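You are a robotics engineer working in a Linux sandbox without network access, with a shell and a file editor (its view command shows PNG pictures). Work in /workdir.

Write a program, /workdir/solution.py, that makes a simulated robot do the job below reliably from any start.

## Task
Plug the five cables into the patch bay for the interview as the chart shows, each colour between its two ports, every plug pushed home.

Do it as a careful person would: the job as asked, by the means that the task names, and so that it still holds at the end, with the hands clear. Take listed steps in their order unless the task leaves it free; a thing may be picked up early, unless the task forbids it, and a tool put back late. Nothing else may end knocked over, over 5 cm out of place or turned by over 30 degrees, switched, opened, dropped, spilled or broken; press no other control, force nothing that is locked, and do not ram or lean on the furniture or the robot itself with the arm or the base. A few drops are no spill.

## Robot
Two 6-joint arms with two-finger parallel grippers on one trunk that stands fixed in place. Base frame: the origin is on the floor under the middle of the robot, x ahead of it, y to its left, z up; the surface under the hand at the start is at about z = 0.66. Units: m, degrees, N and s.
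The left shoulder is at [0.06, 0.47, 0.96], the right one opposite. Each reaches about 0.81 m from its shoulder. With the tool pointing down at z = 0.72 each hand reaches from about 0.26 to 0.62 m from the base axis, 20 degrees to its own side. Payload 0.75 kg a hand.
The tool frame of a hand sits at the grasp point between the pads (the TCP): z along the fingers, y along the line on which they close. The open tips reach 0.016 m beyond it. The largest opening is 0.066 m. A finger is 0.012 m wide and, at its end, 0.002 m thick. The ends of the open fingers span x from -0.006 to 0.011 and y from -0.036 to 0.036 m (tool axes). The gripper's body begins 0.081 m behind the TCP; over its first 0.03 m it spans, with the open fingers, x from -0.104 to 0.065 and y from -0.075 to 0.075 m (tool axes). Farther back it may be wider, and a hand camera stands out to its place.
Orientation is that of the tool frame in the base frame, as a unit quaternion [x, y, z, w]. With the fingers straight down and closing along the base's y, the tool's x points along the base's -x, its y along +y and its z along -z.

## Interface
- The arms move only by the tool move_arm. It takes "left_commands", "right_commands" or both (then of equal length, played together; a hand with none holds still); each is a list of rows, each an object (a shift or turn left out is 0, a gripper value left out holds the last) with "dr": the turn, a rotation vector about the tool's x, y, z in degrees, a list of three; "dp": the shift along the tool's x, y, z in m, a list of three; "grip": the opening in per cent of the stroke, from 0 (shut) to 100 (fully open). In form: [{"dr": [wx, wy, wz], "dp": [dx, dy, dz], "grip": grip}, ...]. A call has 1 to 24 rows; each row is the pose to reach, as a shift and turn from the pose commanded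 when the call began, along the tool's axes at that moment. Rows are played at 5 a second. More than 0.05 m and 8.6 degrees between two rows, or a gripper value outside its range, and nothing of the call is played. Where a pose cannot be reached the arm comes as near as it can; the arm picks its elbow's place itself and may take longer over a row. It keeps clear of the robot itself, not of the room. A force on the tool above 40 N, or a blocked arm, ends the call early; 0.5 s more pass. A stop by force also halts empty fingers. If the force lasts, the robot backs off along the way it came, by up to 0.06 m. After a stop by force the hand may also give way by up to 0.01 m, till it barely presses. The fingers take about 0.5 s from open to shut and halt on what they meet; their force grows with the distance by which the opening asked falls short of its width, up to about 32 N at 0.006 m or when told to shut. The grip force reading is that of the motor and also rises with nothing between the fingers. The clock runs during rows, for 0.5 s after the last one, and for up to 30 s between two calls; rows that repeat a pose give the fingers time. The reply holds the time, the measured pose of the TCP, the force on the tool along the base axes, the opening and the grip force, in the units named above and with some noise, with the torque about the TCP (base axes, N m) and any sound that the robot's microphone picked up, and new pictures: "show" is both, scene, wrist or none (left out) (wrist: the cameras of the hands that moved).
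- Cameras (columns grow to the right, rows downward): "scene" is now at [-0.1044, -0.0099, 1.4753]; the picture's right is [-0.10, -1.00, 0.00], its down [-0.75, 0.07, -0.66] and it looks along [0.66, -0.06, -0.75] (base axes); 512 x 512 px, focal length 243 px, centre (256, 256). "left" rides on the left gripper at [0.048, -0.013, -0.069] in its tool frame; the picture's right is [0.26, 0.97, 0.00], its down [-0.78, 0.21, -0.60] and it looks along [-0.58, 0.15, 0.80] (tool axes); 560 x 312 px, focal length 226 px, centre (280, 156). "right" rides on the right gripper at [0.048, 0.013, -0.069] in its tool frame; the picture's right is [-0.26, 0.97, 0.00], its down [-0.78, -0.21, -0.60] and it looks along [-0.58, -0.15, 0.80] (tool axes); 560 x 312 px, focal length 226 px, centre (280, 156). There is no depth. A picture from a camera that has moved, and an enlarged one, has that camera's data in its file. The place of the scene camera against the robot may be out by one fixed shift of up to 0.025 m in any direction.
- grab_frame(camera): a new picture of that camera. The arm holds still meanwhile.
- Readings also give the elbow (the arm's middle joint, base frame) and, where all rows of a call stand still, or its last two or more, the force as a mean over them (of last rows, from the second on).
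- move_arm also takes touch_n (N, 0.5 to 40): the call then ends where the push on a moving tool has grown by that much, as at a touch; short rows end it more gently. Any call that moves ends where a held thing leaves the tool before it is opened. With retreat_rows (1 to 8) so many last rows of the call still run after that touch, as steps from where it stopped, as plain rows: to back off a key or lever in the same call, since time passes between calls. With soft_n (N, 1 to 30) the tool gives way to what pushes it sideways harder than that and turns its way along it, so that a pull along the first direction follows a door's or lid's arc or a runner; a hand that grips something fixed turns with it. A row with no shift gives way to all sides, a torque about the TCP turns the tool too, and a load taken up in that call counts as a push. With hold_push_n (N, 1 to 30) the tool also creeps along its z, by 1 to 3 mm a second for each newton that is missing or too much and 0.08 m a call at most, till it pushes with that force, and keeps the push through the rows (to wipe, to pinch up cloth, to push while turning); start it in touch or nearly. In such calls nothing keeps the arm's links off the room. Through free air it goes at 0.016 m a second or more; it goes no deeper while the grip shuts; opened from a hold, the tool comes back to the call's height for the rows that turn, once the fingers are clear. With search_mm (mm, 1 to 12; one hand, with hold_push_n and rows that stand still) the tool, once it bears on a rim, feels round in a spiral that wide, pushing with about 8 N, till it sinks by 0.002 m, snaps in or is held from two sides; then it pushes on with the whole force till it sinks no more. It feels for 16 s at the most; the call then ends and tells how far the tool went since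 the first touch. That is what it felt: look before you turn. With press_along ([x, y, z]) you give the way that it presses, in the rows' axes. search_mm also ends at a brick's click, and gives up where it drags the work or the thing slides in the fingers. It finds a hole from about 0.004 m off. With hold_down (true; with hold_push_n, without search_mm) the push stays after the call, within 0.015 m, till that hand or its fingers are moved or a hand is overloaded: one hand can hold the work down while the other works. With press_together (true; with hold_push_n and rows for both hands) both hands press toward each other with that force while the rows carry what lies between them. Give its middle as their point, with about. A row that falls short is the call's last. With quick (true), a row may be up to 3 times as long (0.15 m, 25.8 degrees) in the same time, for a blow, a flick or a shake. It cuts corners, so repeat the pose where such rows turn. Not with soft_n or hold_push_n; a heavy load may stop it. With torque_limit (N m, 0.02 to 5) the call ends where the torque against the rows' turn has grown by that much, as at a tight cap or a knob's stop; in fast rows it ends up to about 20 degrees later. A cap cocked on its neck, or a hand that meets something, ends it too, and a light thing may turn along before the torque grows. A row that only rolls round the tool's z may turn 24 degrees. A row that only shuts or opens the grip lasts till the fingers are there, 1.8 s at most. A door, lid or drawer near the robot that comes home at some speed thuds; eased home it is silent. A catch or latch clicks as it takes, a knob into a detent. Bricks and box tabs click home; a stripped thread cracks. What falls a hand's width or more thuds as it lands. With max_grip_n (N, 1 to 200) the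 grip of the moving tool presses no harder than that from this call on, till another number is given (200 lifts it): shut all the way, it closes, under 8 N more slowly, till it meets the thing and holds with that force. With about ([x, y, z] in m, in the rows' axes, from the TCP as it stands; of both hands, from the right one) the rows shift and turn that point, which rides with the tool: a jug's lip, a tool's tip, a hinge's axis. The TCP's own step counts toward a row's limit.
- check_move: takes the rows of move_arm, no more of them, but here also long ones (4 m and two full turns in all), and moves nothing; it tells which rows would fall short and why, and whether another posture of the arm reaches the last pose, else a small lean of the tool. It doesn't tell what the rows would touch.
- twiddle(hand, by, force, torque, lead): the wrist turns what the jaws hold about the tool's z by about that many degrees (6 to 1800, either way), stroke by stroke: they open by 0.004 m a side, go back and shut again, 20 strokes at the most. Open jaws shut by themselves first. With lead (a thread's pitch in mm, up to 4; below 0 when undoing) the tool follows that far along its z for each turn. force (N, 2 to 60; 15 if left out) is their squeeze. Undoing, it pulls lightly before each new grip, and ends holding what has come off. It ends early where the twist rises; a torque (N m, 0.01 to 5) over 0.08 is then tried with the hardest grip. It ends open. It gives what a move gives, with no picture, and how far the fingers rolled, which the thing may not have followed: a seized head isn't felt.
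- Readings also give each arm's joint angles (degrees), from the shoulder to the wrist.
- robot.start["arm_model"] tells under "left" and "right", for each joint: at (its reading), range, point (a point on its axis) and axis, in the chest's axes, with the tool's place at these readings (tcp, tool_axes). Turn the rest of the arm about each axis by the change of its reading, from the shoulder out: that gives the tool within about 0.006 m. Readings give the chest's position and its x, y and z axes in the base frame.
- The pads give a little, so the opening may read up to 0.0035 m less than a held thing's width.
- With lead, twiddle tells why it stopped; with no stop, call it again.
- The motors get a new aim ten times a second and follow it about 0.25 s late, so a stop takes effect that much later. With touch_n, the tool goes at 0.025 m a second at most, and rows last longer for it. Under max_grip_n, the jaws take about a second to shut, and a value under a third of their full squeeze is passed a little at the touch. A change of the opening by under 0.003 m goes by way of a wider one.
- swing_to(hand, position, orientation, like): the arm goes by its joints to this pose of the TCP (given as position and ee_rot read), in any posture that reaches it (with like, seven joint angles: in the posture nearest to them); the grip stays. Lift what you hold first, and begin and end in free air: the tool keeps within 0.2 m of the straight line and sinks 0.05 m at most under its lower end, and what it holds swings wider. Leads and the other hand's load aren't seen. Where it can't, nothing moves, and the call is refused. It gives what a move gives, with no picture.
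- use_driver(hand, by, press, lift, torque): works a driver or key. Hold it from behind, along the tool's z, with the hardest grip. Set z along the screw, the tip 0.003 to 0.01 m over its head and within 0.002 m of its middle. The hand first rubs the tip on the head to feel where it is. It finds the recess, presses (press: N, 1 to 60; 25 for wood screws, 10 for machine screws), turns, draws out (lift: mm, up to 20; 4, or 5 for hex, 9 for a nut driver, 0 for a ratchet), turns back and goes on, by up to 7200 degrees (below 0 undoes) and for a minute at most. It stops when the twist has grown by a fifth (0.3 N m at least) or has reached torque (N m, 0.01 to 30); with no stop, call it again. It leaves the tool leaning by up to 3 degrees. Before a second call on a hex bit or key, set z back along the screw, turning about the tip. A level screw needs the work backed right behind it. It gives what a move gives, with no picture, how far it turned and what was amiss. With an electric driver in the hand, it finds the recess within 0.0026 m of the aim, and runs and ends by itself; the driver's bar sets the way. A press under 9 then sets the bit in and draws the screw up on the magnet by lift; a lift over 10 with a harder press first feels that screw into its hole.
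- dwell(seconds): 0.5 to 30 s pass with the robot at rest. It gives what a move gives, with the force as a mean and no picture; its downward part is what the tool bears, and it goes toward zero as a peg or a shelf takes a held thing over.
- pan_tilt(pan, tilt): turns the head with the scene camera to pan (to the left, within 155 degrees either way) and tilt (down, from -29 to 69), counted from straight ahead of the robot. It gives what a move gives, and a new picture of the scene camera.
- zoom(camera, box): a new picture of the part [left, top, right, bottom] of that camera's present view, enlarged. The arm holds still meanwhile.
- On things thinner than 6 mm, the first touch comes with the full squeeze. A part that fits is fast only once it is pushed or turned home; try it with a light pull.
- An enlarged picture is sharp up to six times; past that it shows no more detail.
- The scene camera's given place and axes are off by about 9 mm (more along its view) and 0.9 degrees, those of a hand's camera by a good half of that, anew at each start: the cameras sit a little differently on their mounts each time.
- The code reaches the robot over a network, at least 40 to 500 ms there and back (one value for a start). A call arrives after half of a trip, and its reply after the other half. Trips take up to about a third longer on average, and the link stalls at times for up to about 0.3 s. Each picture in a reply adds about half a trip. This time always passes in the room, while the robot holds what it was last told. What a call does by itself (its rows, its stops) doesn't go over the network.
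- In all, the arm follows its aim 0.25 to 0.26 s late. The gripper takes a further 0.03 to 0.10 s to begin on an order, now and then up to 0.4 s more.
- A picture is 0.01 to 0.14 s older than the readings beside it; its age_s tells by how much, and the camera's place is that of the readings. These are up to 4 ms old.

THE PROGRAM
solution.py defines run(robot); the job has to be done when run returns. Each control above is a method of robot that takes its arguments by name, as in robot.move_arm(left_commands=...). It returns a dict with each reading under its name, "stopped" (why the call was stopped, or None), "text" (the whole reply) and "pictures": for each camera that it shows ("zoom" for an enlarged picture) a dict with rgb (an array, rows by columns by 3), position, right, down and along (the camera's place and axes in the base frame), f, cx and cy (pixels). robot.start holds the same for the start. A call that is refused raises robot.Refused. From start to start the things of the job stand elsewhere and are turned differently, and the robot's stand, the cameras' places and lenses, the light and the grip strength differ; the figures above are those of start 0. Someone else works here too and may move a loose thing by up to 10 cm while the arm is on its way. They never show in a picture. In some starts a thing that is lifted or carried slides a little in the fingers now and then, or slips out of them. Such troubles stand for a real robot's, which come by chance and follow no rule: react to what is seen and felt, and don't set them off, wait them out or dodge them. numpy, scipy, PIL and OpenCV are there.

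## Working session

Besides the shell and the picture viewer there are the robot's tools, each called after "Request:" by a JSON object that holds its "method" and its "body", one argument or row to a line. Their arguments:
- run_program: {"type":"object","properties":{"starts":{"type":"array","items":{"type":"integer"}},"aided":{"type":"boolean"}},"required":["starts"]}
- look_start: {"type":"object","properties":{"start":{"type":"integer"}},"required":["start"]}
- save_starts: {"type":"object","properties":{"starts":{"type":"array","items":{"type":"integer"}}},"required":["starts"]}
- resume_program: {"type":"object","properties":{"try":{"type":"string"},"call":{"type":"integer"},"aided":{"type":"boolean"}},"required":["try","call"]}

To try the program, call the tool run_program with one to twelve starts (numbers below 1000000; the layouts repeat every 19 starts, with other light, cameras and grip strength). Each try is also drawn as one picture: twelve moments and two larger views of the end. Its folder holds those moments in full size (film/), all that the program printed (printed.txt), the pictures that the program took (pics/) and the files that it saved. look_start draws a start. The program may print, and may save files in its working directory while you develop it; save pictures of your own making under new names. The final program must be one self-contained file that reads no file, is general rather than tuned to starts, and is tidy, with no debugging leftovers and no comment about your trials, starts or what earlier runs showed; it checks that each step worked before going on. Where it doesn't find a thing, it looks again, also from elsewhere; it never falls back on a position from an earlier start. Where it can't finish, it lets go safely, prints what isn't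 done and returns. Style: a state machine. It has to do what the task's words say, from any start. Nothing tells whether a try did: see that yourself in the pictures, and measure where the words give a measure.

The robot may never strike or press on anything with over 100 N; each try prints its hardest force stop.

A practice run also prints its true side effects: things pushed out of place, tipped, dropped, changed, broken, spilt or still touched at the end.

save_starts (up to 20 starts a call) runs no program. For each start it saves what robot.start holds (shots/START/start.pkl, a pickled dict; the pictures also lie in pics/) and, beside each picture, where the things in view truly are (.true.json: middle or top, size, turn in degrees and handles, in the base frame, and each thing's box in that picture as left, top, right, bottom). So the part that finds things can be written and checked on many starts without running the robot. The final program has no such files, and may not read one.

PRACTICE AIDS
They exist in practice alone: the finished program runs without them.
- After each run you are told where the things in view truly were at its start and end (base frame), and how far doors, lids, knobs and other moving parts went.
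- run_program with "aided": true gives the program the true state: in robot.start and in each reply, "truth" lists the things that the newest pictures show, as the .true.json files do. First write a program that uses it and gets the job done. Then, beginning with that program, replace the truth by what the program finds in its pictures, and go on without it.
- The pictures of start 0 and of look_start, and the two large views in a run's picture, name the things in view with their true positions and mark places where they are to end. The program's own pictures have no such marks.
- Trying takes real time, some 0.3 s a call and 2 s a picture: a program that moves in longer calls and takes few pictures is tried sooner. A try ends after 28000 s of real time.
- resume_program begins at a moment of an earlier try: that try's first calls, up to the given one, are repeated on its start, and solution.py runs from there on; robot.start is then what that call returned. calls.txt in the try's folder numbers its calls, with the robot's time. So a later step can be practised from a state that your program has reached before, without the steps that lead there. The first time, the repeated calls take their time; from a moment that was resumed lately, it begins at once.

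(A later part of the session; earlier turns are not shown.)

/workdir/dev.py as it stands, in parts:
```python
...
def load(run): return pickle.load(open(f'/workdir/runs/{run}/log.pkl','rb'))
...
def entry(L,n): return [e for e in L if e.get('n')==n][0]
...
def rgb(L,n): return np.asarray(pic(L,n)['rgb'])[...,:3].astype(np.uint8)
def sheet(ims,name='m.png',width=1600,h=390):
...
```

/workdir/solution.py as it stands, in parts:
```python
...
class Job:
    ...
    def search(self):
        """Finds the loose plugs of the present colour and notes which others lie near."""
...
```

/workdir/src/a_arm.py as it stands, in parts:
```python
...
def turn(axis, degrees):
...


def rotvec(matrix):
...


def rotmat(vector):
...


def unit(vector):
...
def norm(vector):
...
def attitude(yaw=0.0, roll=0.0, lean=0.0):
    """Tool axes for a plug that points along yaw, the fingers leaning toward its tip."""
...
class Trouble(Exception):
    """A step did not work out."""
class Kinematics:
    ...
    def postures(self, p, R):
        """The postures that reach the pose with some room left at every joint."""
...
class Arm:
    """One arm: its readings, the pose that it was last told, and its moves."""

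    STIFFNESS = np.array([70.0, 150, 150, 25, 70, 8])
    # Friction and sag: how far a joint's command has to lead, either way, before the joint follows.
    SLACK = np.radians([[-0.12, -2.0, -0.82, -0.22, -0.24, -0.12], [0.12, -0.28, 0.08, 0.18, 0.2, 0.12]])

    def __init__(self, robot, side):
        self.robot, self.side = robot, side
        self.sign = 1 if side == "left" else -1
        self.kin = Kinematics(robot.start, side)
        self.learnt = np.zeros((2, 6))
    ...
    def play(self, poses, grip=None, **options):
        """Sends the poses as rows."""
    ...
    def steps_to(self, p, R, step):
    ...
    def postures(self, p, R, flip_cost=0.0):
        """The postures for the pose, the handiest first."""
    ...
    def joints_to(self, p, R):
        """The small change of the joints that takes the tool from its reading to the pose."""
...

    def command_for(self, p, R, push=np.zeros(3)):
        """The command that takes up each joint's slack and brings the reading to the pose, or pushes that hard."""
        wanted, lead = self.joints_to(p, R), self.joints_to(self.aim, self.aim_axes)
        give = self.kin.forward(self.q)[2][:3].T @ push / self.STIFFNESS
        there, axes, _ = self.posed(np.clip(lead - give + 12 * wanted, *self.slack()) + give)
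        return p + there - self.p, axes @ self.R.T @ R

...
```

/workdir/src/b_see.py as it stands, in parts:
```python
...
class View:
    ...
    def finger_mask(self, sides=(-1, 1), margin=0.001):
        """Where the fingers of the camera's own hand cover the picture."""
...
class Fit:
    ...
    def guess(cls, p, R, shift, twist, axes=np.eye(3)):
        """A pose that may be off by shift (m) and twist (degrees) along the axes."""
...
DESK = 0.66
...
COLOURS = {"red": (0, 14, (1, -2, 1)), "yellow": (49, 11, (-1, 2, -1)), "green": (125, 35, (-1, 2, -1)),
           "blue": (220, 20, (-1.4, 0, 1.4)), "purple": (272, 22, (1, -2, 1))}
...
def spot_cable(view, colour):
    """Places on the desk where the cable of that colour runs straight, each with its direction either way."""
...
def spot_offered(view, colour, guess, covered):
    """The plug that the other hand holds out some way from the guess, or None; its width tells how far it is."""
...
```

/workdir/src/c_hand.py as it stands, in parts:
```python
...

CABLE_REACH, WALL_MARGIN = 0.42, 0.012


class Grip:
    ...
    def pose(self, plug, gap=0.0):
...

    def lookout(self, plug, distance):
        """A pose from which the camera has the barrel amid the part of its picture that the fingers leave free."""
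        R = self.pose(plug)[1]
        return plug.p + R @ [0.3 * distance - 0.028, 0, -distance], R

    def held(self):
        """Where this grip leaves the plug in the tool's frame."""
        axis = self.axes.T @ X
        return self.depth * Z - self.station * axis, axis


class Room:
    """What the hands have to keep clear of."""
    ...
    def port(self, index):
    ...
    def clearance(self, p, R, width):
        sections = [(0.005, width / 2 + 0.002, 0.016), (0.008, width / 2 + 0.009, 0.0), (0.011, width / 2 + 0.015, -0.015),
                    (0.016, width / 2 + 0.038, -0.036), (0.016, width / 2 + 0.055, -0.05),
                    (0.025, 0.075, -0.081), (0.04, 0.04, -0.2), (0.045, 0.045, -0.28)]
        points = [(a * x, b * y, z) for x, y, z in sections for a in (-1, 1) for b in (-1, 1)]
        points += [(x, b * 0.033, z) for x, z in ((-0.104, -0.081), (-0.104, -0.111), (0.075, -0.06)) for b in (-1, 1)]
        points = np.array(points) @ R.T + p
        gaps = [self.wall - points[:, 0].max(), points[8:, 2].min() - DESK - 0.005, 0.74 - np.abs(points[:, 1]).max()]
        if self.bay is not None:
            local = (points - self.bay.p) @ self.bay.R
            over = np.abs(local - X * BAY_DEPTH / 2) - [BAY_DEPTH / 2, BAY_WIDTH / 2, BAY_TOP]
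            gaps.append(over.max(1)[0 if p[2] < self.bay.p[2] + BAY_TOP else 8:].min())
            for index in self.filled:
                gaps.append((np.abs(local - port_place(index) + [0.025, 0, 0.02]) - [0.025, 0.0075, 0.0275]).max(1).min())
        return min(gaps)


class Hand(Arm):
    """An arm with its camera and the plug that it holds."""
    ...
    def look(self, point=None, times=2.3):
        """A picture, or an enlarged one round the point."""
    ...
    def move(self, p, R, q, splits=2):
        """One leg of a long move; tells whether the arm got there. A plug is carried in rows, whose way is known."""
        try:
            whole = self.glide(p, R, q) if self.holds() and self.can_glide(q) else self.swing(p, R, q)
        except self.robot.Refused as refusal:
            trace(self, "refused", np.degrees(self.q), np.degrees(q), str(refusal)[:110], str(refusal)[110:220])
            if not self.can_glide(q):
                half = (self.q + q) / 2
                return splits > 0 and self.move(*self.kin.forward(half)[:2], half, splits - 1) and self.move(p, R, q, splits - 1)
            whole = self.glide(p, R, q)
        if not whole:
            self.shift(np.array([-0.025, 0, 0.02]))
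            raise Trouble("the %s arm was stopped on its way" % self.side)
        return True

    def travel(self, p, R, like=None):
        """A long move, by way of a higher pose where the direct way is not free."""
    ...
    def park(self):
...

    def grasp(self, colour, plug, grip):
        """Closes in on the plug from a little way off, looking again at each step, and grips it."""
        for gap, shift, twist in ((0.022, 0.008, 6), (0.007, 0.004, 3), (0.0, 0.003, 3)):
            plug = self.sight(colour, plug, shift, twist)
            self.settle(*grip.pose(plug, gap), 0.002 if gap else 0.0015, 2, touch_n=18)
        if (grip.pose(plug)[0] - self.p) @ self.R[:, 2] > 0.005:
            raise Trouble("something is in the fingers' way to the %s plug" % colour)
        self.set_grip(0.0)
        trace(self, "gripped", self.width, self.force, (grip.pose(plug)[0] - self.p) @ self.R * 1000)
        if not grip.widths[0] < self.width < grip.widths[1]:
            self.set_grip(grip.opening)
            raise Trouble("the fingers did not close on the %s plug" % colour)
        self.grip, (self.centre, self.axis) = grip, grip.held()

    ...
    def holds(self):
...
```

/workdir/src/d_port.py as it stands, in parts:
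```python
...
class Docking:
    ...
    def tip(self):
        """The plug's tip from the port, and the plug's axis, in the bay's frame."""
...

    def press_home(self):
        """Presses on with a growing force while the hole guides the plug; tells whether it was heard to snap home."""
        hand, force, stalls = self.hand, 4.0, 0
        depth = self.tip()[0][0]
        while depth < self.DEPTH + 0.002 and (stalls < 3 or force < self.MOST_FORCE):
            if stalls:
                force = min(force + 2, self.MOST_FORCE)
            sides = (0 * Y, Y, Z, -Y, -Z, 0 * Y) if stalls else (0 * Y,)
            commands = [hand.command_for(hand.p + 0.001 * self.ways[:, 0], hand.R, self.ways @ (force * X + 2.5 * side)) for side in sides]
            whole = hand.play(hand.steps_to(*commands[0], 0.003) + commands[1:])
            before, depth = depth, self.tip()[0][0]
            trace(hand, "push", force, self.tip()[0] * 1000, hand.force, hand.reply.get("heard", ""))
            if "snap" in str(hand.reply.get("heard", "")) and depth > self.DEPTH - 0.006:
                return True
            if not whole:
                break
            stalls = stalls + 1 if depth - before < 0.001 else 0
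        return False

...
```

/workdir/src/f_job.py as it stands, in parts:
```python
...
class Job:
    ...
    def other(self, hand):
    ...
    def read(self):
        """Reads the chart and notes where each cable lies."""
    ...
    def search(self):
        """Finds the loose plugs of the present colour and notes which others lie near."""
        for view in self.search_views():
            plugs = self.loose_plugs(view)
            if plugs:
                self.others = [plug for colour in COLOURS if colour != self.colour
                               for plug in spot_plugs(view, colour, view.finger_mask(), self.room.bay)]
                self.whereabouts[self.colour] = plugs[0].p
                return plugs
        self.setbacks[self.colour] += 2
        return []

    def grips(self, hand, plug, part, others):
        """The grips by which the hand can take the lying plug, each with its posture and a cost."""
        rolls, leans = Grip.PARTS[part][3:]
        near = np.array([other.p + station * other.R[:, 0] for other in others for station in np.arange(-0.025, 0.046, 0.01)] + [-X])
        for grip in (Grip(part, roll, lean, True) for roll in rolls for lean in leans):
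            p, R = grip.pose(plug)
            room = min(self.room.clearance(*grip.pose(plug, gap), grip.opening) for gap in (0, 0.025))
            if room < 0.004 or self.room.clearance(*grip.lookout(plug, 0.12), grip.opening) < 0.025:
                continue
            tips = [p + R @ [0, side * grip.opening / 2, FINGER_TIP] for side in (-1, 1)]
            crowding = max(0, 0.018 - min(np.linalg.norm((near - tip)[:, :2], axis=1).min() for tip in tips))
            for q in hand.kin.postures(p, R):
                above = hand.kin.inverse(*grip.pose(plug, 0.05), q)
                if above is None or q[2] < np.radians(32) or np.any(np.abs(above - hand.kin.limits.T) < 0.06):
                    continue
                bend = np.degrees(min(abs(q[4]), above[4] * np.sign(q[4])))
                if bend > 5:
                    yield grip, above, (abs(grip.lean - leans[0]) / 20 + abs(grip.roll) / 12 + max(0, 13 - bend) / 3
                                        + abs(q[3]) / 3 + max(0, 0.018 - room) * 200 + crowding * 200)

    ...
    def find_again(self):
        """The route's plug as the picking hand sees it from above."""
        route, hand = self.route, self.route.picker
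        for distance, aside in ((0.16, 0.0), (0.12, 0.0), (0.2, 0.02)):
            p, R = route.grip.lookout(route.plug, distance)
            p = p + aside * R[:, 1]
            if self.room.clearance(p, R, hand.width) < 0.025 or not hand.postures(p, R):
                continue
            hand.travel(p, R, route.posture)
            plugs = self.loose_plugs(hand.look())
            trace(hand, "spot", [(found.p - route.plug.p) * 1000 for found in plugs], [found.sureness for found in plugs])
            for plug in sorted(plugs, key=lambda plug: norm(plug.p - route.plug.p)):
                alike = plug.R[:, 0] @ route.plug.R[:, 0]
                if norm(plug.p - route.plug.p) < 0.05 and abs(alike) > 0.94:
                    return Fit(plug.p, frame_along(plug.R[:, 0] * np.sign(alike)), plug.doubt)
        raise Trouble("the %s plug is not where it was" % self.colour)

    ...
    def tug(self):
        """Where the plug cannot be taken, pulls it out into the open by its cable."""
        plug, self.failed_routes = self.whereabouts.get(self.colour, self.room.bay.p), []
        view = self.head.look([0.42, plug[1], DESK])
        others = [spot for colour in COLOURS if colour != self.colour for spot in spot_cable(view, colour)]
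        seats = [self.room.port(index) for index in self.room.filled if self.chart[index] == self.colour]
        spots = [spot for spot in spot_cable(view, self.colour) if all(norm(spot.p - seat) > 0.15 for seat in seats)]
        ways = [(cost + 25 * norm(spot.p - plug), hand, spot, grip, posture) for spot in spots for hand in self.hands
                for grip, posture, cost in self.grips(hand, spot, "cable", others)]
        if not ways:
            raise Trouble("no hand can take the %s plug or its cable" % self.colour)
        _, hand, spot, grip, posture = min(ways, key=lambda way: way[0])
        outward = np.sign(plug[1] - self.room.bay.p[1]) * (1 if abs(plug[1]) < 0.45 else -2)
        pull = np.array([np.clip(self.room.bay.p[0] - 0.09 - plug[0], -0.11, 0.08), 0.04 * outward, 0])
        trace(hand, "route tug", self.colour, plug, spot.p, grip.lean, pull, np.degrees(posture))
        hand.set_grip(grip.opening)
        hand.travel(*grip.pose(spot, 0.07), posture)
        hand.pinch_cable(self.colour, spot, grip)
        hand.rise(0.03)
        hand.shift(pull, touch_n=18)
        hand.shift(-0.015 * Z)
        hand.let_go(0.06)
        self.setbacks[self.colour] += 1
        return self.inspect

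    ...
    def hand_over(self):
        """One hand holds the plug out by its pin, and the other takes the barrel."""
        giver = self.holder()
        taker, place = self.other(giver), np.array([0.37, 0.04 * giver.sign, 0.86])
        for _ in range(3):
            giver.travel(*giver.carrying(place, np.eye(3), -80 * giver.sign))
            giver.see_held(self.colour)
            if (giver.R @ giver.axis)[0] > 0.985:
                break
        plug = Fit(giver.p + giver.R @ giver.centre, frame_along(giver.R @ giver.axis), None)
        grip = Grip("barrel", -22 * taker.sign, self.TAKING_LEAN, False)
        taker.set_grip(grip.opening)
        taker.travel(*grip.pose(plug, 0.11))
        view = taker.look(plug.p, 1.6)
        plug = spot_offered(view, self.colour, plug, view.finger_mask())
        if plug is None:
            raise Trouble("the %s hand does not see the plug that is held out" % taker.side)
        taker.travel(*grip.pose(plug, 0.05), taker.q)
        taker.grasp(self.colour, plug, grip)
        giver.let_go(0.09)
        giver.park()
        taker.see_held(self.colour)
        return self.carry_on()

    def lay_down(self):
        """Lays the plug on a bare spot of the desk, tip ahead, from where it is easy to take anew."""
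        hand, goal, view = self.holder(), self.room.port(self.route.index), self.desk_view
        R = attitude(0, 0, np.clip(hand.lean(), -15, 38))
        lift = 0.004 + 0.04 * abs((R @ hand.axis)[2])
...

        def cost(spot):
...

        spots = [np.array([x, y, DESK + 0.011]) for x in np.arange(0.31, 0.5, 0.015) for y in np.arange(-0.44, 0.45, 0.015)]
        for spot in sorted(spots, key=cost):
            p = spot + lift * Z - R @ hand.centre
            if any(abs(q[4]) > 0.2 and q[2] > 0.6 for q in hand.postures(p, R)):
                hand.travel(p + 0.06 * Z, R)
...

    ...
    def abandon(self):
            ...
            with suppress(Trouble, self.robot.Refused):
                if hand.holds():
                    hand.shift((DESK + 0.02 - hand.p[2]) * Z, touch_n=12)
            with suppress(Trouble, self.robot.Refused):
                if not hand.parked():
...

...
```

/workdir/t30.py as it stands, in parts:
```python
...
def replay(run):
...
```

View /workdir/runs/020_start6/film.png

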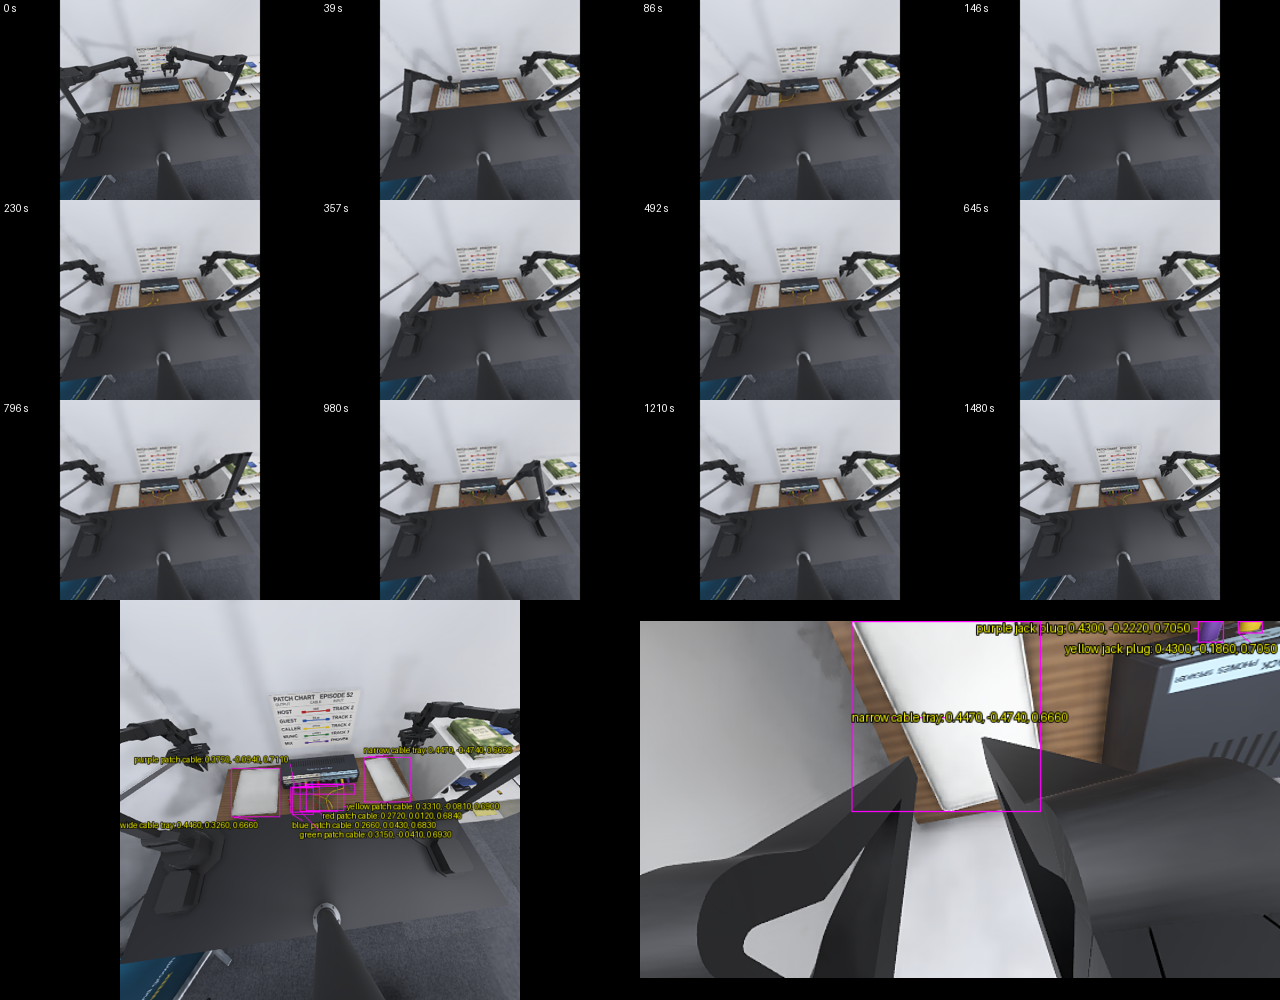

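```bash
cd /workdir && grep -v '^\s*$' runs/020_start6/printed.txt | awk '$2 ~ /^#/ {n=substr($2,2)+0} n>=100 && n<=145' | grep -e offered -e held -e Setback -e 'r travel' -e stop | cut -c1-170; python - <<'E'
from dev import *
L=load('020_start6')
ns=[e['n'] for e in L if e.get('call')=='zoom' and e['args']['camera']=='right' and (100<e['n']<133 or 260<e['n']<299 or 430<e['n']<464)]
print(ns); sheet([rgb(L,n) for n in ns[::3]]+[rgb(L,ns[1])])
for n in (144,300,301,795,796,824): print(n,entry(L,n)['call'],entry(L,n)['r']['text'][:420].replace('\n',' | '))
E
```

```text
141 #101 l held [34.1 0.4 10.7] 5 [-0.073 -0.147 -0.920] 0 51.46 0.8634 1 | true-seen [0.6 3.0 1.6]
146 #103 l held [34.1 -1.2 10.3] 4.077 [0.037 0.304 0.483] 0 47.15 0.811 1 | true-seen [15.8 6.3 12.2]
148 #104 r travel 0 [0.305 0.007 0.950] [71.0 20.5 91.0 -33.5 44.1 97.3]
150 #106 - offered [43.9 -32.4 -125.7] [-3.2 -1.2 -17.4] 78.31 1
Setback in hand_over: the right hand does not see the plug that is held out
156 #110 r travel 0 [0.400 -0.470 0.940] [-0.0 1.0 112.4 -0.0 66.7 -0.1]
158 #112 l held [33.8 -1.6 11.2] 4.562 [0.023 -0.283 0.279] 0 47.72 0.7908 1 | true-seen [16.5 6.3 11.9]
160 #114 l held [34.1 -0.3 10.4] 4.842 [0.039 0.281 0.437] 0 45.09 0.6882 1 | true-seen [15.5 7.2 12.2]
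162 #115 r travel 0 [0.306 0.007 0.949] [71.1 20.6 91.3 -34.6 43.9 98.2]
164 #117 - offered [41.2 -31.5 -122.8] [-2.9 -1.1 -16.9] 78.28 1
Setback in hand_over: the right hand does not see the plug that is held out
170 #121 r travel 0 [0.400 -0.470 0.940] [-0.0 1.0 112.4 -0.0 66.7 -0.1]
173 #123 l held [35.1 1.2 9.3] 5.281 [0.2 1.1 2.0] 1 46 0.6391 1 | true-seen [15.6 6.3 11.8]
175 #125 l held [34.0 -0.5 10.1] 7.278 [-0.2 -1.0 -1.6] 0 44.92 0.6751 1 | true-seen [15.8 6.8 11.8]
176 #126 r travel 0 [0.306 0.004 0.943] [71.0 20.1 93.8 -36.8 41.2 98.8]
179 #128 - offered [40.6 -31.2 -118.3] [-2.2 -2.7 -15.9] 78.89 1
Setback in hand_over: the right hand does not see the plug that is held out
185 #132 r travel 0 [0.400 -0.470 0.940] [-0.0 1.0 112.4 -0.0 66.7 -0.1]
210 #143 r travel 0 [0.233 -0.021 0.796] [81.5 37.9 92.7 -40.7 53.7 109.3]
215 #144 r stop out of reach
Setback in pick: the right arm was stopped on its way
[106, 117, 128, 272, 283, 294, 437, 448, 459]
144 move_arm t: 215.2 | left_position: [0.3983, 0.47, 0.9325] | left_ee_rot: [0.002, 1.0, 0.0, -0.011] | left_ft_force: [2.6, 0.2, -1.1] | left_torque: [0.0, -0.03, 0.01] | left_grip_width: 0.0159 | left_gripper_force: 0.1 | left_joint angles: [0.0, 2.1, 0.0, 112.6, -0.1, 66.6, -0.1] | left_elbow: [0.1299, 0.4701, 1.2581] | right_position: [0.2667, -0.0503, 0.8011] | right_ee_rot: [0.017, 0.965, -0.045, 0.259] | right_ft_force: [0.7, -5.5, 6.1] | right_
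300 move_arm t: 438.1 | left_position: [0.1985, -0.0058, 0.7925] | left_ee_rot: [0.016, 0.864, -0.421, -0.275] | left_ft_force: [0.7, 2.0, 2.8] | left_torque: [0.01, 0.13, -0.05] | left_grip_width: 0.0049 | left_gripper_force: 33.3 | left_joint angles: [54.6, 42.0, 0.0, 105.2, 89.0, 54.6, -19.3] | left_elbow: [0.2021, 0.2701, 1.1428] | left hand out of reach, approached as far as the arm can: row 13 (row 13: the arm would meet the robot's body; sh
301 move_arm t: 439.1 | left_position: [0.1985, -0.0058, 0.7923] | left_ee_rot: [0.017, 0.864, -0.421, -0.275] | left_ft_force: [1.0, 1.0, 3.2] | left_torque: [0.02, 0.13, 0.01] | left_grip_width: 0.0049 | left_gripper_force: 32.9 | left_joint angles: [54.6, 42.0, 0.0, 105.1, 88.7, 54.6, -19.3] | left_elbow: [0.2021, 0.2701, 1.1428] | left hand out of reach, approached as far as the arm can: row 1 (row 1: the arm would meet the robot's body; short
795 move_arm t: 1193.8 | left_position: [0.3982, 0.4699, 0.9328] | left_ee_rot: [-0.001, 1.0, 0.002, -0.011] | left_ft_force: [2.6, -0.7, 0.5] | left_torque: [-0.02, -0.04, -0.02] | left_grip_width: 0.0159 | left_gripper_force: 0.1 | left_joint angles: [0.2, 2.0, 0.0, 112.7, -0.2, 66.6, 0.3] | left_elbow: [0.1302, 0.47, 1.258] | right_position: [0.2452, 0.0403, 0.8005] | right_ee_rot: [-0.093, 0.962, -0.008, 0.258] | right_ft_force: [2.5, -7.9, 6.0] | r
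796 move_arm t: 1194.8 | left_position: [0.3981, 0.4699, 0.9329] | left_ee_rot: [-0.001, 1.0, 0.002, -0.011] | left_ft_force: [2.6, -0.1, -0.7] | left_torque: [0.0, -0.03, 0.02] | left_grip_width: 0.0159 | left_gripper_force: 0.1 | left_joint angles: [0.2, 2.0, 0.0, 112.7, -0.2, 66.6, 0.3] | left_elbow: [0.1302, 0.47, 1.258] | right_position: [0.2449, 0.0391, 0.8006] | right_ee_rot: [-0.085, 0.962, -0.009, 0.258] | right_ft_force: [3.3, -2.9, 3.9] | rig
824 move_arm t: 1244.3 | left_position: [0.3985, 0.4692, 0.9318] | left_ee_rot: [-0.002, 1.0, 0.002, -0.012] | left_ft_force: [1.4, 0.3, -0.5] | left_torque: [-0.04, -0.03, 0.06] | left_grip_width: 0.0177 | left_gripper_force: 0.2 | left_joint angles: [0.2, 2.2, 0.0, 112.6, -0.2, 66.6, 0.4] | left_elbow: [0.1308, 0.47, 1.2569] | right_position: [0.2375, 0.0466, 0.7981] | right_ee_rot: [-0.09, 0.97, 0.001, 0.228] | right_ft_force: [-0.2, -4.4, 1.7] | rig
```

View /workdir/m.png

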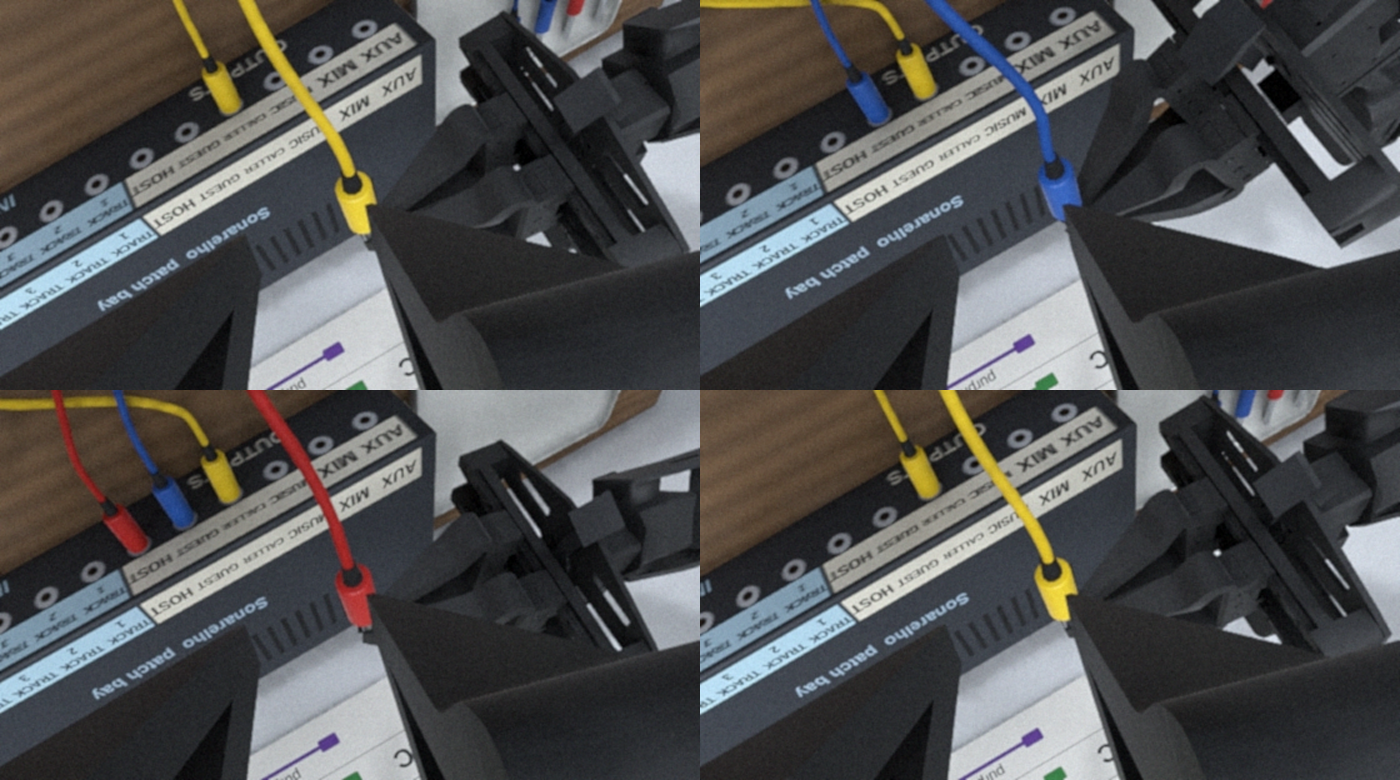

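```bash
cd /workdir && cat > src/e6.py <<'E'
import re
def trace(*a,**k): pass
def run(robot):
    room=Room(); h=Hand(robot,'right',room); l=Hand(robot,'left',room); l.park()
    h.travel(np.array([0.38,-0.1,0.86]),attitude(0,0,10))
    for y in (0.05,-0.15,-0.4):
      for z in (0.68,0.74,0.8,0.86,0.92):
        out=[]
        for lean,roll in ((-20,0),(0,0),(15,0),(32,0),(40,0),(5,80)):
            R=attitude(0,roll,lean); xs=0.36-0.01*np.arange(24)
            rows=[{"dp":(h.aim_axes.T@(np.array([x,y,z])-h.aim)).tolist(),"dr":np.degrees(rotvec(h.aim_axes.T@R)).tolist()} for x in xs]
            t=robot.check_move(right_commands=rows)['text']
            if y==0.05 and z==0.8 and lean==32: print(t[:900])
            m=re.search(r"row (\d+)[^;)]*body",t); m2=re.search(r"rows? (\d+)",t)
            out.append('%.2f'%xs[int(m.group(1))-1] if m else ('(%.2f)'%xs[int(m2.group(1))-1] if m2 else '-'))
        print(y,z,out)
E
cat src/a_arm.py src/b_see.py src/c_hand.py src/e6.py > solution.py; python -c "
import json;j=json.load(open('shots/6/pics/000_scene.true.json'));print([ (t['name'],t.get('size')) for t in (j if isinstance(j,list) else j.get('things',j.get('truth'))) if 'plug' not in t['name']])"
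```

```text
[('red patch cable', None), ('blue patch cable', None), ('yellow patch cable', None), ('green patch cable', None), ('purple patch cable', None), ('patch bay', [0.46, 0.16, 0.088]), ('wide cable tray', [0.25, 0.33, 0.012])]
```

Request:
{"method": "run_program", "body": {
  "starts": [6],
  "aided": true
}}

```text
start 6: the program ran to its end; ended at 32 s after 92 calls; force stops 0; side effects: none; picture: runs/021_start6/film.png
truly, at the start (base frame, m): red patch cable middle [0.412, 0.405, 0.667]; red jack plug middle [0.558, 0.38, 0.671], turned -92.0 degrees; blue patch cable middle [0.41, 0.327, 0.667]; blue jack plug middle [0.557, 0.342, 0.671], turned -92.0 degrees; blue jack plug middle [0.555, 0.302, 0.671], turned -92.0 degrees; yellow patch cable middle [0.407, 0.249, 0.667]; yellow jack plug middle [0.554, 0.264, 0.671], turned -92.0 degrees; yellow jack plug middle [0.553, 0.224, 0.671], turned -92.0 degrees; green patch cable middle [0.406, -0.438, 0.667]; green jack plug middle [0.55, -0.405, 0.671], turned -85.0 degrees; green jack plug middle [0.554, -0.445, 0.671], turned -85.0 degrees; purple patch cable middle [0.413, -0.516, 0.667]; purple jack plug middle [0.557, -0.482, 0.671], turned -85.0 degrees; purple jack plug middle [0.561, -0.522, 0.671], turned -85.0 degrees; patch bay middle [0.515, -0.06, 0.704], turned -90.0 degrees; wide cable tray middle [0.446, 0.326, 0.666], turned -92.0 degrees
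truly, at the end (base frame, m): red patch cable middle [0.412, 0.405, 0.667]; red jack plug middle [0.558, 0.38, 0.671], turned -92.0 degrees; blue patch cable middle [0.41, 0.327, 0.667]; blue jack plug middle [0.557, 0.342, 0.671], turned -92.0 degrees; blue jack plug middle [0.555, 0.302, 0.671], turned -92.0 degrees; yellow patch cable middle [0.407, 0.249, 0.667]; yellow jack plug middle [0.554, 0.264, 0.671], turned -92.0 degrees; yellow jack plug middle [0.553, 0.224, 0.671], turned -92.0 degrees; green patch cable middle [0.406, -0.438, 0.667]; green jack plug middle [0.55, -0.405, 0.671], turned -85.0 degrees; green jack plug middle [0.554, -0.445, 0.671], turned -85.0 degrees; purple patch cable middle [0.413, -0.516, 0.667]; purple jack plug middle [0.557, -0.482, 0.671], turned -85.0 degrees; purple jack plug middle [0.561, -0.522, 0.671], turned -85.0 degrees; patch bay middle [0.515, -0.06, 0.704], turned -90.0 degrees; wide cable tray middle [0.446, 0.326, 0.666], turned -92.0 degrees
0.05 0.68 ['(0.36)', '(0.36)', '(0.36)', '0.30', '0.35', '(0.36)']
0.05 0.74 ['(0.36)', '(0.36)', '0.25', '0.27', '0.30', '0.24']
right hand would fall short: row 10, 11, 12, 13, 14, 15, 16, 17, 18, 19, 20, 21, 22, 23, 24 (row 10: the arm would meet the robot's body; short by 0.006 m and 0.0 degrees; no clear posture reaches the last pose from here)
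0.05 0.8 ['(0.36)', '0.19', '0.21', '0.27', '0.27', '0.24']
0.05 0.86 ['(0.36)', '-', '-', '-', '-', '0.20']
0.05 0.92 ['(0.36)', '(0.36)', '-', '-', '-', '-']
-0.15 0.68 ['0.20', '0.23', '0.25', '0.30', '0.32', '(0.26)']
-0.15 0.74 ['0.20', '0.23', '0.25', '0.27', '0.30', '0.24']
-0.15 0.8 ['0.18', '0.19', '0.20', '0.27', '0.27', '0.24']
-0.15 0.86 ['-', '-', '-', '-', '-', '0.20']
-0.15 0.92 ['-', '-', '-', '-', '-', '-']
-0.4 0.68 ['0.20', '0.23', '(0.31)', '(0.36)', '(0.36)', '(0.26)']
-0.4 0.74 ['0.20', '0.24', '0.25', '(0.34)', '(0.36)', '0.24']
-0.4 0.8 ['0.19', '0.19', '0.22', '0.27', '0.27', '0.24']
-0.4 0.86 ['0.18', '0.17', '0.19', '0.21', '0.23', '0.23']
-0.4 0.92 ['0.15', '0.15', '0.15', '0.18', '0.19', '0.19']
```

```bash
cd /workdir && python t26.py 020_start15 0 2 9 | grep -v -e ' F[013] ' | cut -c1-120; python t26.py 020_start6 0 1 | grep -v -e ' F[013] ' | cut -c1-120; python - <<'E'
from t30 import *
D=[]
for run in ('020_start6','020_start15'):
    out,p=replay(run); D+=[out[n] for n in p if not out[n]['stopped']]
for side in ('left','right'):
      for j in range(6):
        x=np.array([o['lead'][j] for o in D if o['side']==side]); y=np.array([o['tau'][j] for o in D if o['side']==side]); c=np.polyfit(x,y,1); print(side,j,c.round(2),np.std(y-np.polyval(c,x)).round(2),np.degrees(x.std()).round(2))
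E
```

```text
left yellow 3
 #62 F4 [16.6 -0.5  0. ] [-10.1   9.2   3.9] true [16.  0.  1.] z -1 tilt 1 yaw 0.0 
 #63 F6 [17.6 -0.6  0.1] [-10.7   5.9   3.2] true [17.  0.  1.] z -1 tilt 2 yaw 0.0 w
 #64 F8 [18.  -0.7  0.2] [-11.9   3.7   0.8] true [17.  0.  1.] z -1 tilt 2 yaw 0.0 w
 #65 F10 [18.1 -0.6  0.1] [-16.5   6.4   2.4] true [18.  0.  1.] z -1 tilt 2 yaw 1.0 w
 #66 F12 [18.2 -0.6  0.3] [-18.1   3.6   1. ] true [18.  0.  1.] z -1 tilt 3 yaw 1.0 w
 #67 F14 [19.3 -0.4  1.7] [-23.3  10.    2.3] true [19.  0.  1.] z -1 tilt 2 yaw 0.0 w
 #68 F14 [19.6 -0.5  1.7] [-23.1   9.    1.5] true [19.  0.  1.] z -1 tilt 2 yaw 0.0 
 #69 F16 [27.4 -0.3  4.8] [-13.7   0.5  -3.4] true [27.  1.  2.] z 0 tilt 0 yaw -1.0 w
 #70 F16 [29.3 -0.4  5.4] [-22.4   4.2  -2.7] true [29.  1.  2.] z 0 tilt 0 yaw -1.0 
left blue 4
 #187 F4 [16.6 -0.6 -0.3] [-7.8  5.7  2.8] true [17.  0.  1.] z -1 tilt 1 yaw 0.0 
 #188 F6 [17.1 -0.6 -0.4] [-11.7   5.9   4.5] true [17.  0.  1.] z -1 tilt 2 yaw 0.0 w
 #189 F8 [17.7 -0.7 -0.4] [-12.2   1.7   2.8] true [18.  0.  1.] z -1 tilt 2 yaw 0.0 w
 #190 F10 [18.  -0.6 -0.3] [-15.8   6.7   1.4] true [18. -1.  1.] z -1 tilt 2 yaw 0.0 w
 #191 F12 [18.6 -0.6  0.1] [-19.2   5.7   6.4] true [18. -1.  1.] z -1 tilt 3 yaw 1.0 w
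 #192 F14 [19.1 -0.6  1. ] [-22.9  11.    4.2] true [19. -1.  1.] z -1 tilt 2 yaw 1.0 w
 #193 F16 [21.1 -0.5  2.2] [0.1 2.7 0.3] true [21.  0.  1.] z -1 tilt 2 yaw 0.0 w
right purple 10
 #619 F4 [16.7 -0.7 -2.3] [-12.9  -3.7   6.8] true [16.  0. -1.] z -1 tilt 2 yaw -1.0 
 #620 F6 [16.9 -0.8 -2.8] [-16.8  -4.1   7.9] true [16.  0. -1.] z -1 tilt 2 yaw -1.0 w
 #621 F8 [17.8 -1.1 -3. ] [-18.3  -5.5   9.8] true [17.  0. -1.] z -1 tilt 2 yaw -1.0 w
 #622 F10 [18.2 -1.2 -3.3] [-25.3  -7.8   7.1] true [17.  1. -1.] z -1 tilt 3 yaw -1.0 w
 #623 F12 [19.2 -1.3 -3.4] [-28.9  -7.4  10.7] true [18.  1. -1.] z -1 tilt 3 yaw -1.0 w
 #624 F14 [26.5 -2.3 -0.1] [-14.7  -2.9  -2.5] true [25.  0.  0.] z 0 tilt 0 yaw 0.0 w
 #625 F14 [30.2 -2.5  0.9] [-17.1  -3.4  -4.3] true [29.  0.  0.] z 0 tilt -1 yaw 0.0 
left yellow 3
 #55 F4 [16.9  0.2  0.1] [-7.9  5.1  3.1] true [16. -1.  0.] z -1 tilt 1 yaw 1.0 
 #56 F6 [18.  -0.2  0.2] [-11.9   7.1   5.5] true [17. -1.  0.] z -1 tilt 1 yaw 1.0 w
 #57 F6 [18.1 -0.2  0.2] [-13.3   7.8   3.8] true [17. -2.  0.] z -1 tilt 1 yaw 1.0 
 #58 F8 [18.6 -0.2  0.4] [-13.6   6.8   3.7] true [18. -2.  0.] z -1 tilt 1 yaw 1.0 w
 #59 F10 [19.1 -0.1  0.4] [-17.5   6.    4.5] true [19. -2.  0.] z -1 tilt 1 yaw 1.0 w
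 #60 F12 [27.4 -0.2  2.6] [-12.    3.2  -3.2] true [27. -1.  1.] z 0 tilt 0 yaw 0.0 w
 #61 F12 [29.6 -0.4  2.5] [-18.3   7.4   1.1] true [29. -1.  1.] z 0 tilt 0 yaw 0.0 
right yellow 9
 #187 F4 [17.5 -0.1 -0.1] [-8.2 -2.  -0.1] true [18.  0.  0.] z 0 tilt 0 yaw -3.0 
 #188 F4 [18.4  0.1 -0. ] [-9.5 -2.2  2.3] true [18.  0.  0.] z 0 tilt 0 yaw -2.0 
 #189 F6 [19.9  0.5 -0.1] [-11.4  -4.5   2.4] true [20.  0.  0.] z 0 tilt 0 yaw -2.0 w
 #190 F6 [20.1  0.3 -0.7] [-14.1  -4.1   2. ] true [20.  0.  0.] z 0 tilt 1 yaw 4.0 
 #191 F8 [24.4  0.3  0.2] [-10.5  -2.1  -2.3] true [24.  0.  0.] z 0 tilt 0 yaw 2.0 w
 #192 F8 [26.1  0.3  0.2] [-11.7  -3.3  -1. ] true [26.  0.  0.] z 0 tilt 0 yaw 2.0 
 #193 F8 [28.   0.3  0.4] [-12.6  -2.   -2.1] true [28.  0.  0.] z 0 tilt 0 yaw 5.0 
 #194 F8 [29.3  0.5  0.6] [-11.8  -2.1  -1.7] true [29.  0.  0.] z 0 tilt 1 yaw 7.0 
left 0 [73.65  0.35] 0.5 1.78
left 1 [124.52   0.44] 1.09 0.38
left 2 [132.32   0.23] 1.11 0.34
left 3 [50.92 -0.16] 0.26 0.78
left 4 [48.82 -0.94] 0.6 0.35
left 5 [ 5.83 -0.02] 0.06 0.39
right 0 [70.    0.34] 0.38 1.2
right 1 [149.52   0.59] 1.03 0.37
right 2 [234.25   1.65] 1.09 0.4
right 3 [28.86 -0.39] 0.32 0.67
right 4 [73.82 -0.3 ] 0.55 0.37
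right 5 [ 1.61 -0.03] 0.05 0.52
```

```bash
cd /workdir && python - <<'E'
s=open('src/a_arm.py').read()
s=s.replace("def command_for(self, p, R, push=np.zeros(3)):","def command_for(self, p, R, push=np.zeros(3), trim=0.0):")
s=s.replace("T @ push / self.STIFFNESS\n","T @ push / self.STIFFNESS + trim\n")
s=s.replace("np.array([70.0, 150, 150, 25, 70, 8])","np.array([70.0, 150, 150, 35, 70, 8])")
open('src/a_arm.py','w').write(s)

s=open('src/d_port.py').read()
old=s[s.index('    def press_home(self):'):s.index('            whole = hand.play(hand.steps_to(*commands[0], 0.003) + commands[1:])')]
new='''    def stray(self):
        """The change of the joints that brings the hand back to within the hole's play of its line."""
        hand = self.hand
        p, R = self.pose(self.tip()[0][0] * X)
        shift, twist = p - hand.p, rotvec(R @ hand.R.T)
        shift, twist = shift - np.clip(shift, -0.0005, 0.0005), twist - np.clip(twist, -0.006, 0.006)
        return hand.joints_to(hand.p + shift, rotmat(twist) @ hand.R)

    def press_home(self):
        """Presses on with a growing force, rocking it where the plug sticks; tells whether it was heard to snap home."""
        hand, force, stalls, trim = self.hand, 4.0, 0, np.zeros(6)
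        depth = self.tip()[0][0]
        while depth < self.DEPTH + 0.002 and (stalls < 3 or force < self.MOST_FORCE):
            if stalls:
                force = min(force + 2, self.MOST_FORCE)
            stray = self.stray()
            trim = np.clip(trim + 0.5 * stray, -0.015, 0.015)
            ahead, sides = hand.p + 0.001 * self.ways[:, 0], (0 * Y, Y, Z, -Y, -Z, 0 * Y) if stalls else (0 * Y,)
            commands = [hand.command_for(ahead, hand.R, self.ways @ (force * X + 2.5 * side), stray + trim) for side in sides]
            trace(hand, "trim", np.degrees(stray), np.degrees(trim), np.degrees(self.tip()[1][1:]))
'''
s=s.replace(old,new)
open('src/d_port.py','w').write(s)

s=open('src/c_hand.py').read()
s=s.replace('''        gaps = [self.wall - points[:, 0].max(), points[8:, 2].min() - DESK - 0.005, 0.74 - np.abs(points[:, 1]).max()]
''','''        gaps = [self.wall - points[:, 0].max(), points[8:, 2].min() - DESK - 0.005, 0.74 - np.abs(points[:, 1]).max(),
                np.maximum(points[:, 0] - TRUNK_FRONT, points[:, 2] - TRUNK_TOP).min()]
''')
s=s.replace("CABLE_REACH, WALL_MARGIN = 0.42, 0.012\n","CABLE_REACH, WALL_MARGIN = 0.42, 0.012\nTRUNK_FRONT, TRUNK_TOP = 0.145, 0.865\n")
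old=s[s.index('    def lookout(self, plug, distance):'):s.index('    def held(self):')]
new='''    def lookouts(self, plug):
        """Poses from which the camera has the barrel in the part of its picture that the fingers leave free."""
        for distance, aside, upright in ((0.16, 0.0, 0), (0.12, 0.0, 0), (0.14, 0.0, 25), (0.2, 0.02, 0), (0.12, -0.02, 25)):
            R = self.pose(plug)[1] @ turn(Y, upright)
            yield plug.p + R @ [0.3 * distance - 0.028, aside, -distance], R

'''
s=s.replace(old,new)
s=s.replace("            self.shift(np.array([-0.025, 0, 0.02]))\n","            self.shift(0.03 * unit((self.home - [0.06, 0, 0] - self.p) * [1, 0, 1]))\n")
open('src/c_hand.py','w').write(s)

s=open('src/f_job.py').read()
s=s.replace('''for gap in (0, 0.025))
            if room < 0.004 or self.room.clearance(*grip.lookout(plug, 0.12), grip.opening) < 0.025:''','''for gap in (0, 0.025, 0.05))
            if room < 0.004 or all(self.room.clearance(*pose, grip.opening) < 0.025 for pose in grip.lookouts(plug)):''')
s=s.replace('''        for distance, aside in ((0.16, 0.0), (0.12, 0.0), (0.2, 0.02)):
            p, R = route.grip.lookout(route.plug, distance)
            p = p + aside * R[:, 1]
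''','''        for p, R in route.grip.lookouts(route.plug):
''')
old=s[s.index('        taker.travel(*grip.pose(plug, 0.11))'):s.index('        taker.travel(*grip.pose(plug, 0.05), taker.q)')]
new='''        plug = taker.find_offered(self.colour, plug, grip)
'''
s=s.replace(old,new)
old=s[s.index('        """Where the plug cannot be taken, pulls it out'):s.index('        trace(hand, "route tug"')]
new='''        """Where the plug cannot be taken or is not in sight, pulls it out into the open by its cable."""
        bay, self.failed_routes = self.room.bay, []
        view = self.head.look([0.42, self.whereabouts.get(self.colour, bay.p)[1], DESK], 2.6)
        others = [spot for colour in COLOURS if colour != self.colour for spot in spot_cable(view, colour)]
        seats = [self.room.port(index) for index in self.room.filled if self.chart[index] == self.colour]
        cable = spot_cable(view, self.colour)
        spots = [spot for spot in cable if all(norm(spot.p - seat) > 0.14 for seat in seats)]
        if self.colour in self.whereabouts:
            end = self.whereabouts[self.colour]
            outward = np.sign(end[1] - bay.p[1]) * (1 if abs(end[1]) < 0.45 else -2)
            pull = np.array([np.clip(bay.p[0] - 0.08 - end[0], -0.11, 0.08), 0.04 * outward, 0])
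        else:
            ends = [spot for spot in spots if not any(norm(other.p - spot.p - 0.035 * spot.R[:, 0]) < 0.03 for other in cable)]
            if not ends:
                raise Trouble("neither a loose %s plug nor its cable is in sight" % self.colour)
            spot = ends[self.setbacks[self.colour] % len(ends)]
            end, pull = spot.p, -0.1 * spot.R[:, 0]
        ways = [(cost + 25 * norm(spot.p - end) - 6 * share, hand, spot, grip, posture, share * pull)
                for spot in spots for hand in self.hands for grip, posture, cost in self.grips(hand, spot, "cable", others)
                for share in (1.0, 0.5) if self.room.clearance(spot.p + share * pull + 0.03 * Z, grip.pose(spot)[1], 0) > 0.012]
        if not ways:
            raise Trouble("no hand can take the %s plug or its cable" % self.colour)
        _, hand, spot, grip, posture, pull = min(ways, key=lambda way: way[0])
'''
s=s.replace(old,new)
s=s.replace('trace(hand, "route tug", self.colour, plug, spot.p','trace(hand, "route tug", self.colour, end, spot.p')
s=s.replace('''        self.setbacks[self.colour] += 2
        return []''','''        self.whereabouts.pop(self.colour, None)
        self.setbacks[self.colour] += 2
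        return []''')
s=s.replace('''                if hand.holds():
                    hand.shift((DESK + 0.02 - hand.p[2]) * Z, touch_n=12)''','''                if hand.holds():
                    hand.shift(max(0, 0.35 - hand.p[0]) * X, touch_n=12)
                    hand.shift((DESK + 0.02 - hand.p[2]) * Z, touch_n=12)''')
s=s.replace("for x in np.arange(0.31, 0.5, 0.015)","for x in np.arange(0.335, 0.5, 0.015)")
s=s.replace('''            if any(abs(q[4]) > 0.2 and q[2] > 0.6 for q in hand.postures(p, R)):''','''            if self.room.clearance(p + 0.06 * Z, R, 0.03) > 0.012 and any(abs(q[4]) > 0.2 and q[2] > 0.6 for q in hand.postures(p, R)):''')
open('src/f_job.py','w').write(s)

s=open('src/c_hand.py').read()
s=s.replace('''    def grasp(self, colour, plug, grip):''','''    def find_offered(self, colour, guess, grip):
        """The plug that the other hand holds out; the two hands' readings differ by some centimetres."""
        p, R = grip.pose(guess, 0.11)
        for offset in ([-0.018, 0, 0], [-0.045, 0, -0.01], [0.01, 0.025, -0.02], [-0.02, -0.03, -0.03]):
            self.travel(p + R @ offset, R)
            view = self.look(guess.p, 1.5)
            plug = spot_offered(view, colour, guess, view.finger_mask())
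            if plug is not None:
                return plug
        raise Trouble("the %s hand does not see the plug that is held out" % self.side)

    def grasp(self, colour, plug, grip):''')
open('src/c_hand.py','w').write(s)
E
python - <<'E'
exec(open('/workdir/src/a_arm.py').read())
print((attitude(0,0,32)@turn(Y,25)).round(3),attitude(0,0,7).round(3))
E
sh build.sh && echo ok
```

```text
[[-0.993  0.     0.122]
 [ 0.     1.     0.   ]
 [-0.122  0.    -0.993]] [[-0.993  0.     0.122]
 [ 0.     1.     0.   ]
 [-0.122  0.    -0.993]]
ok
```

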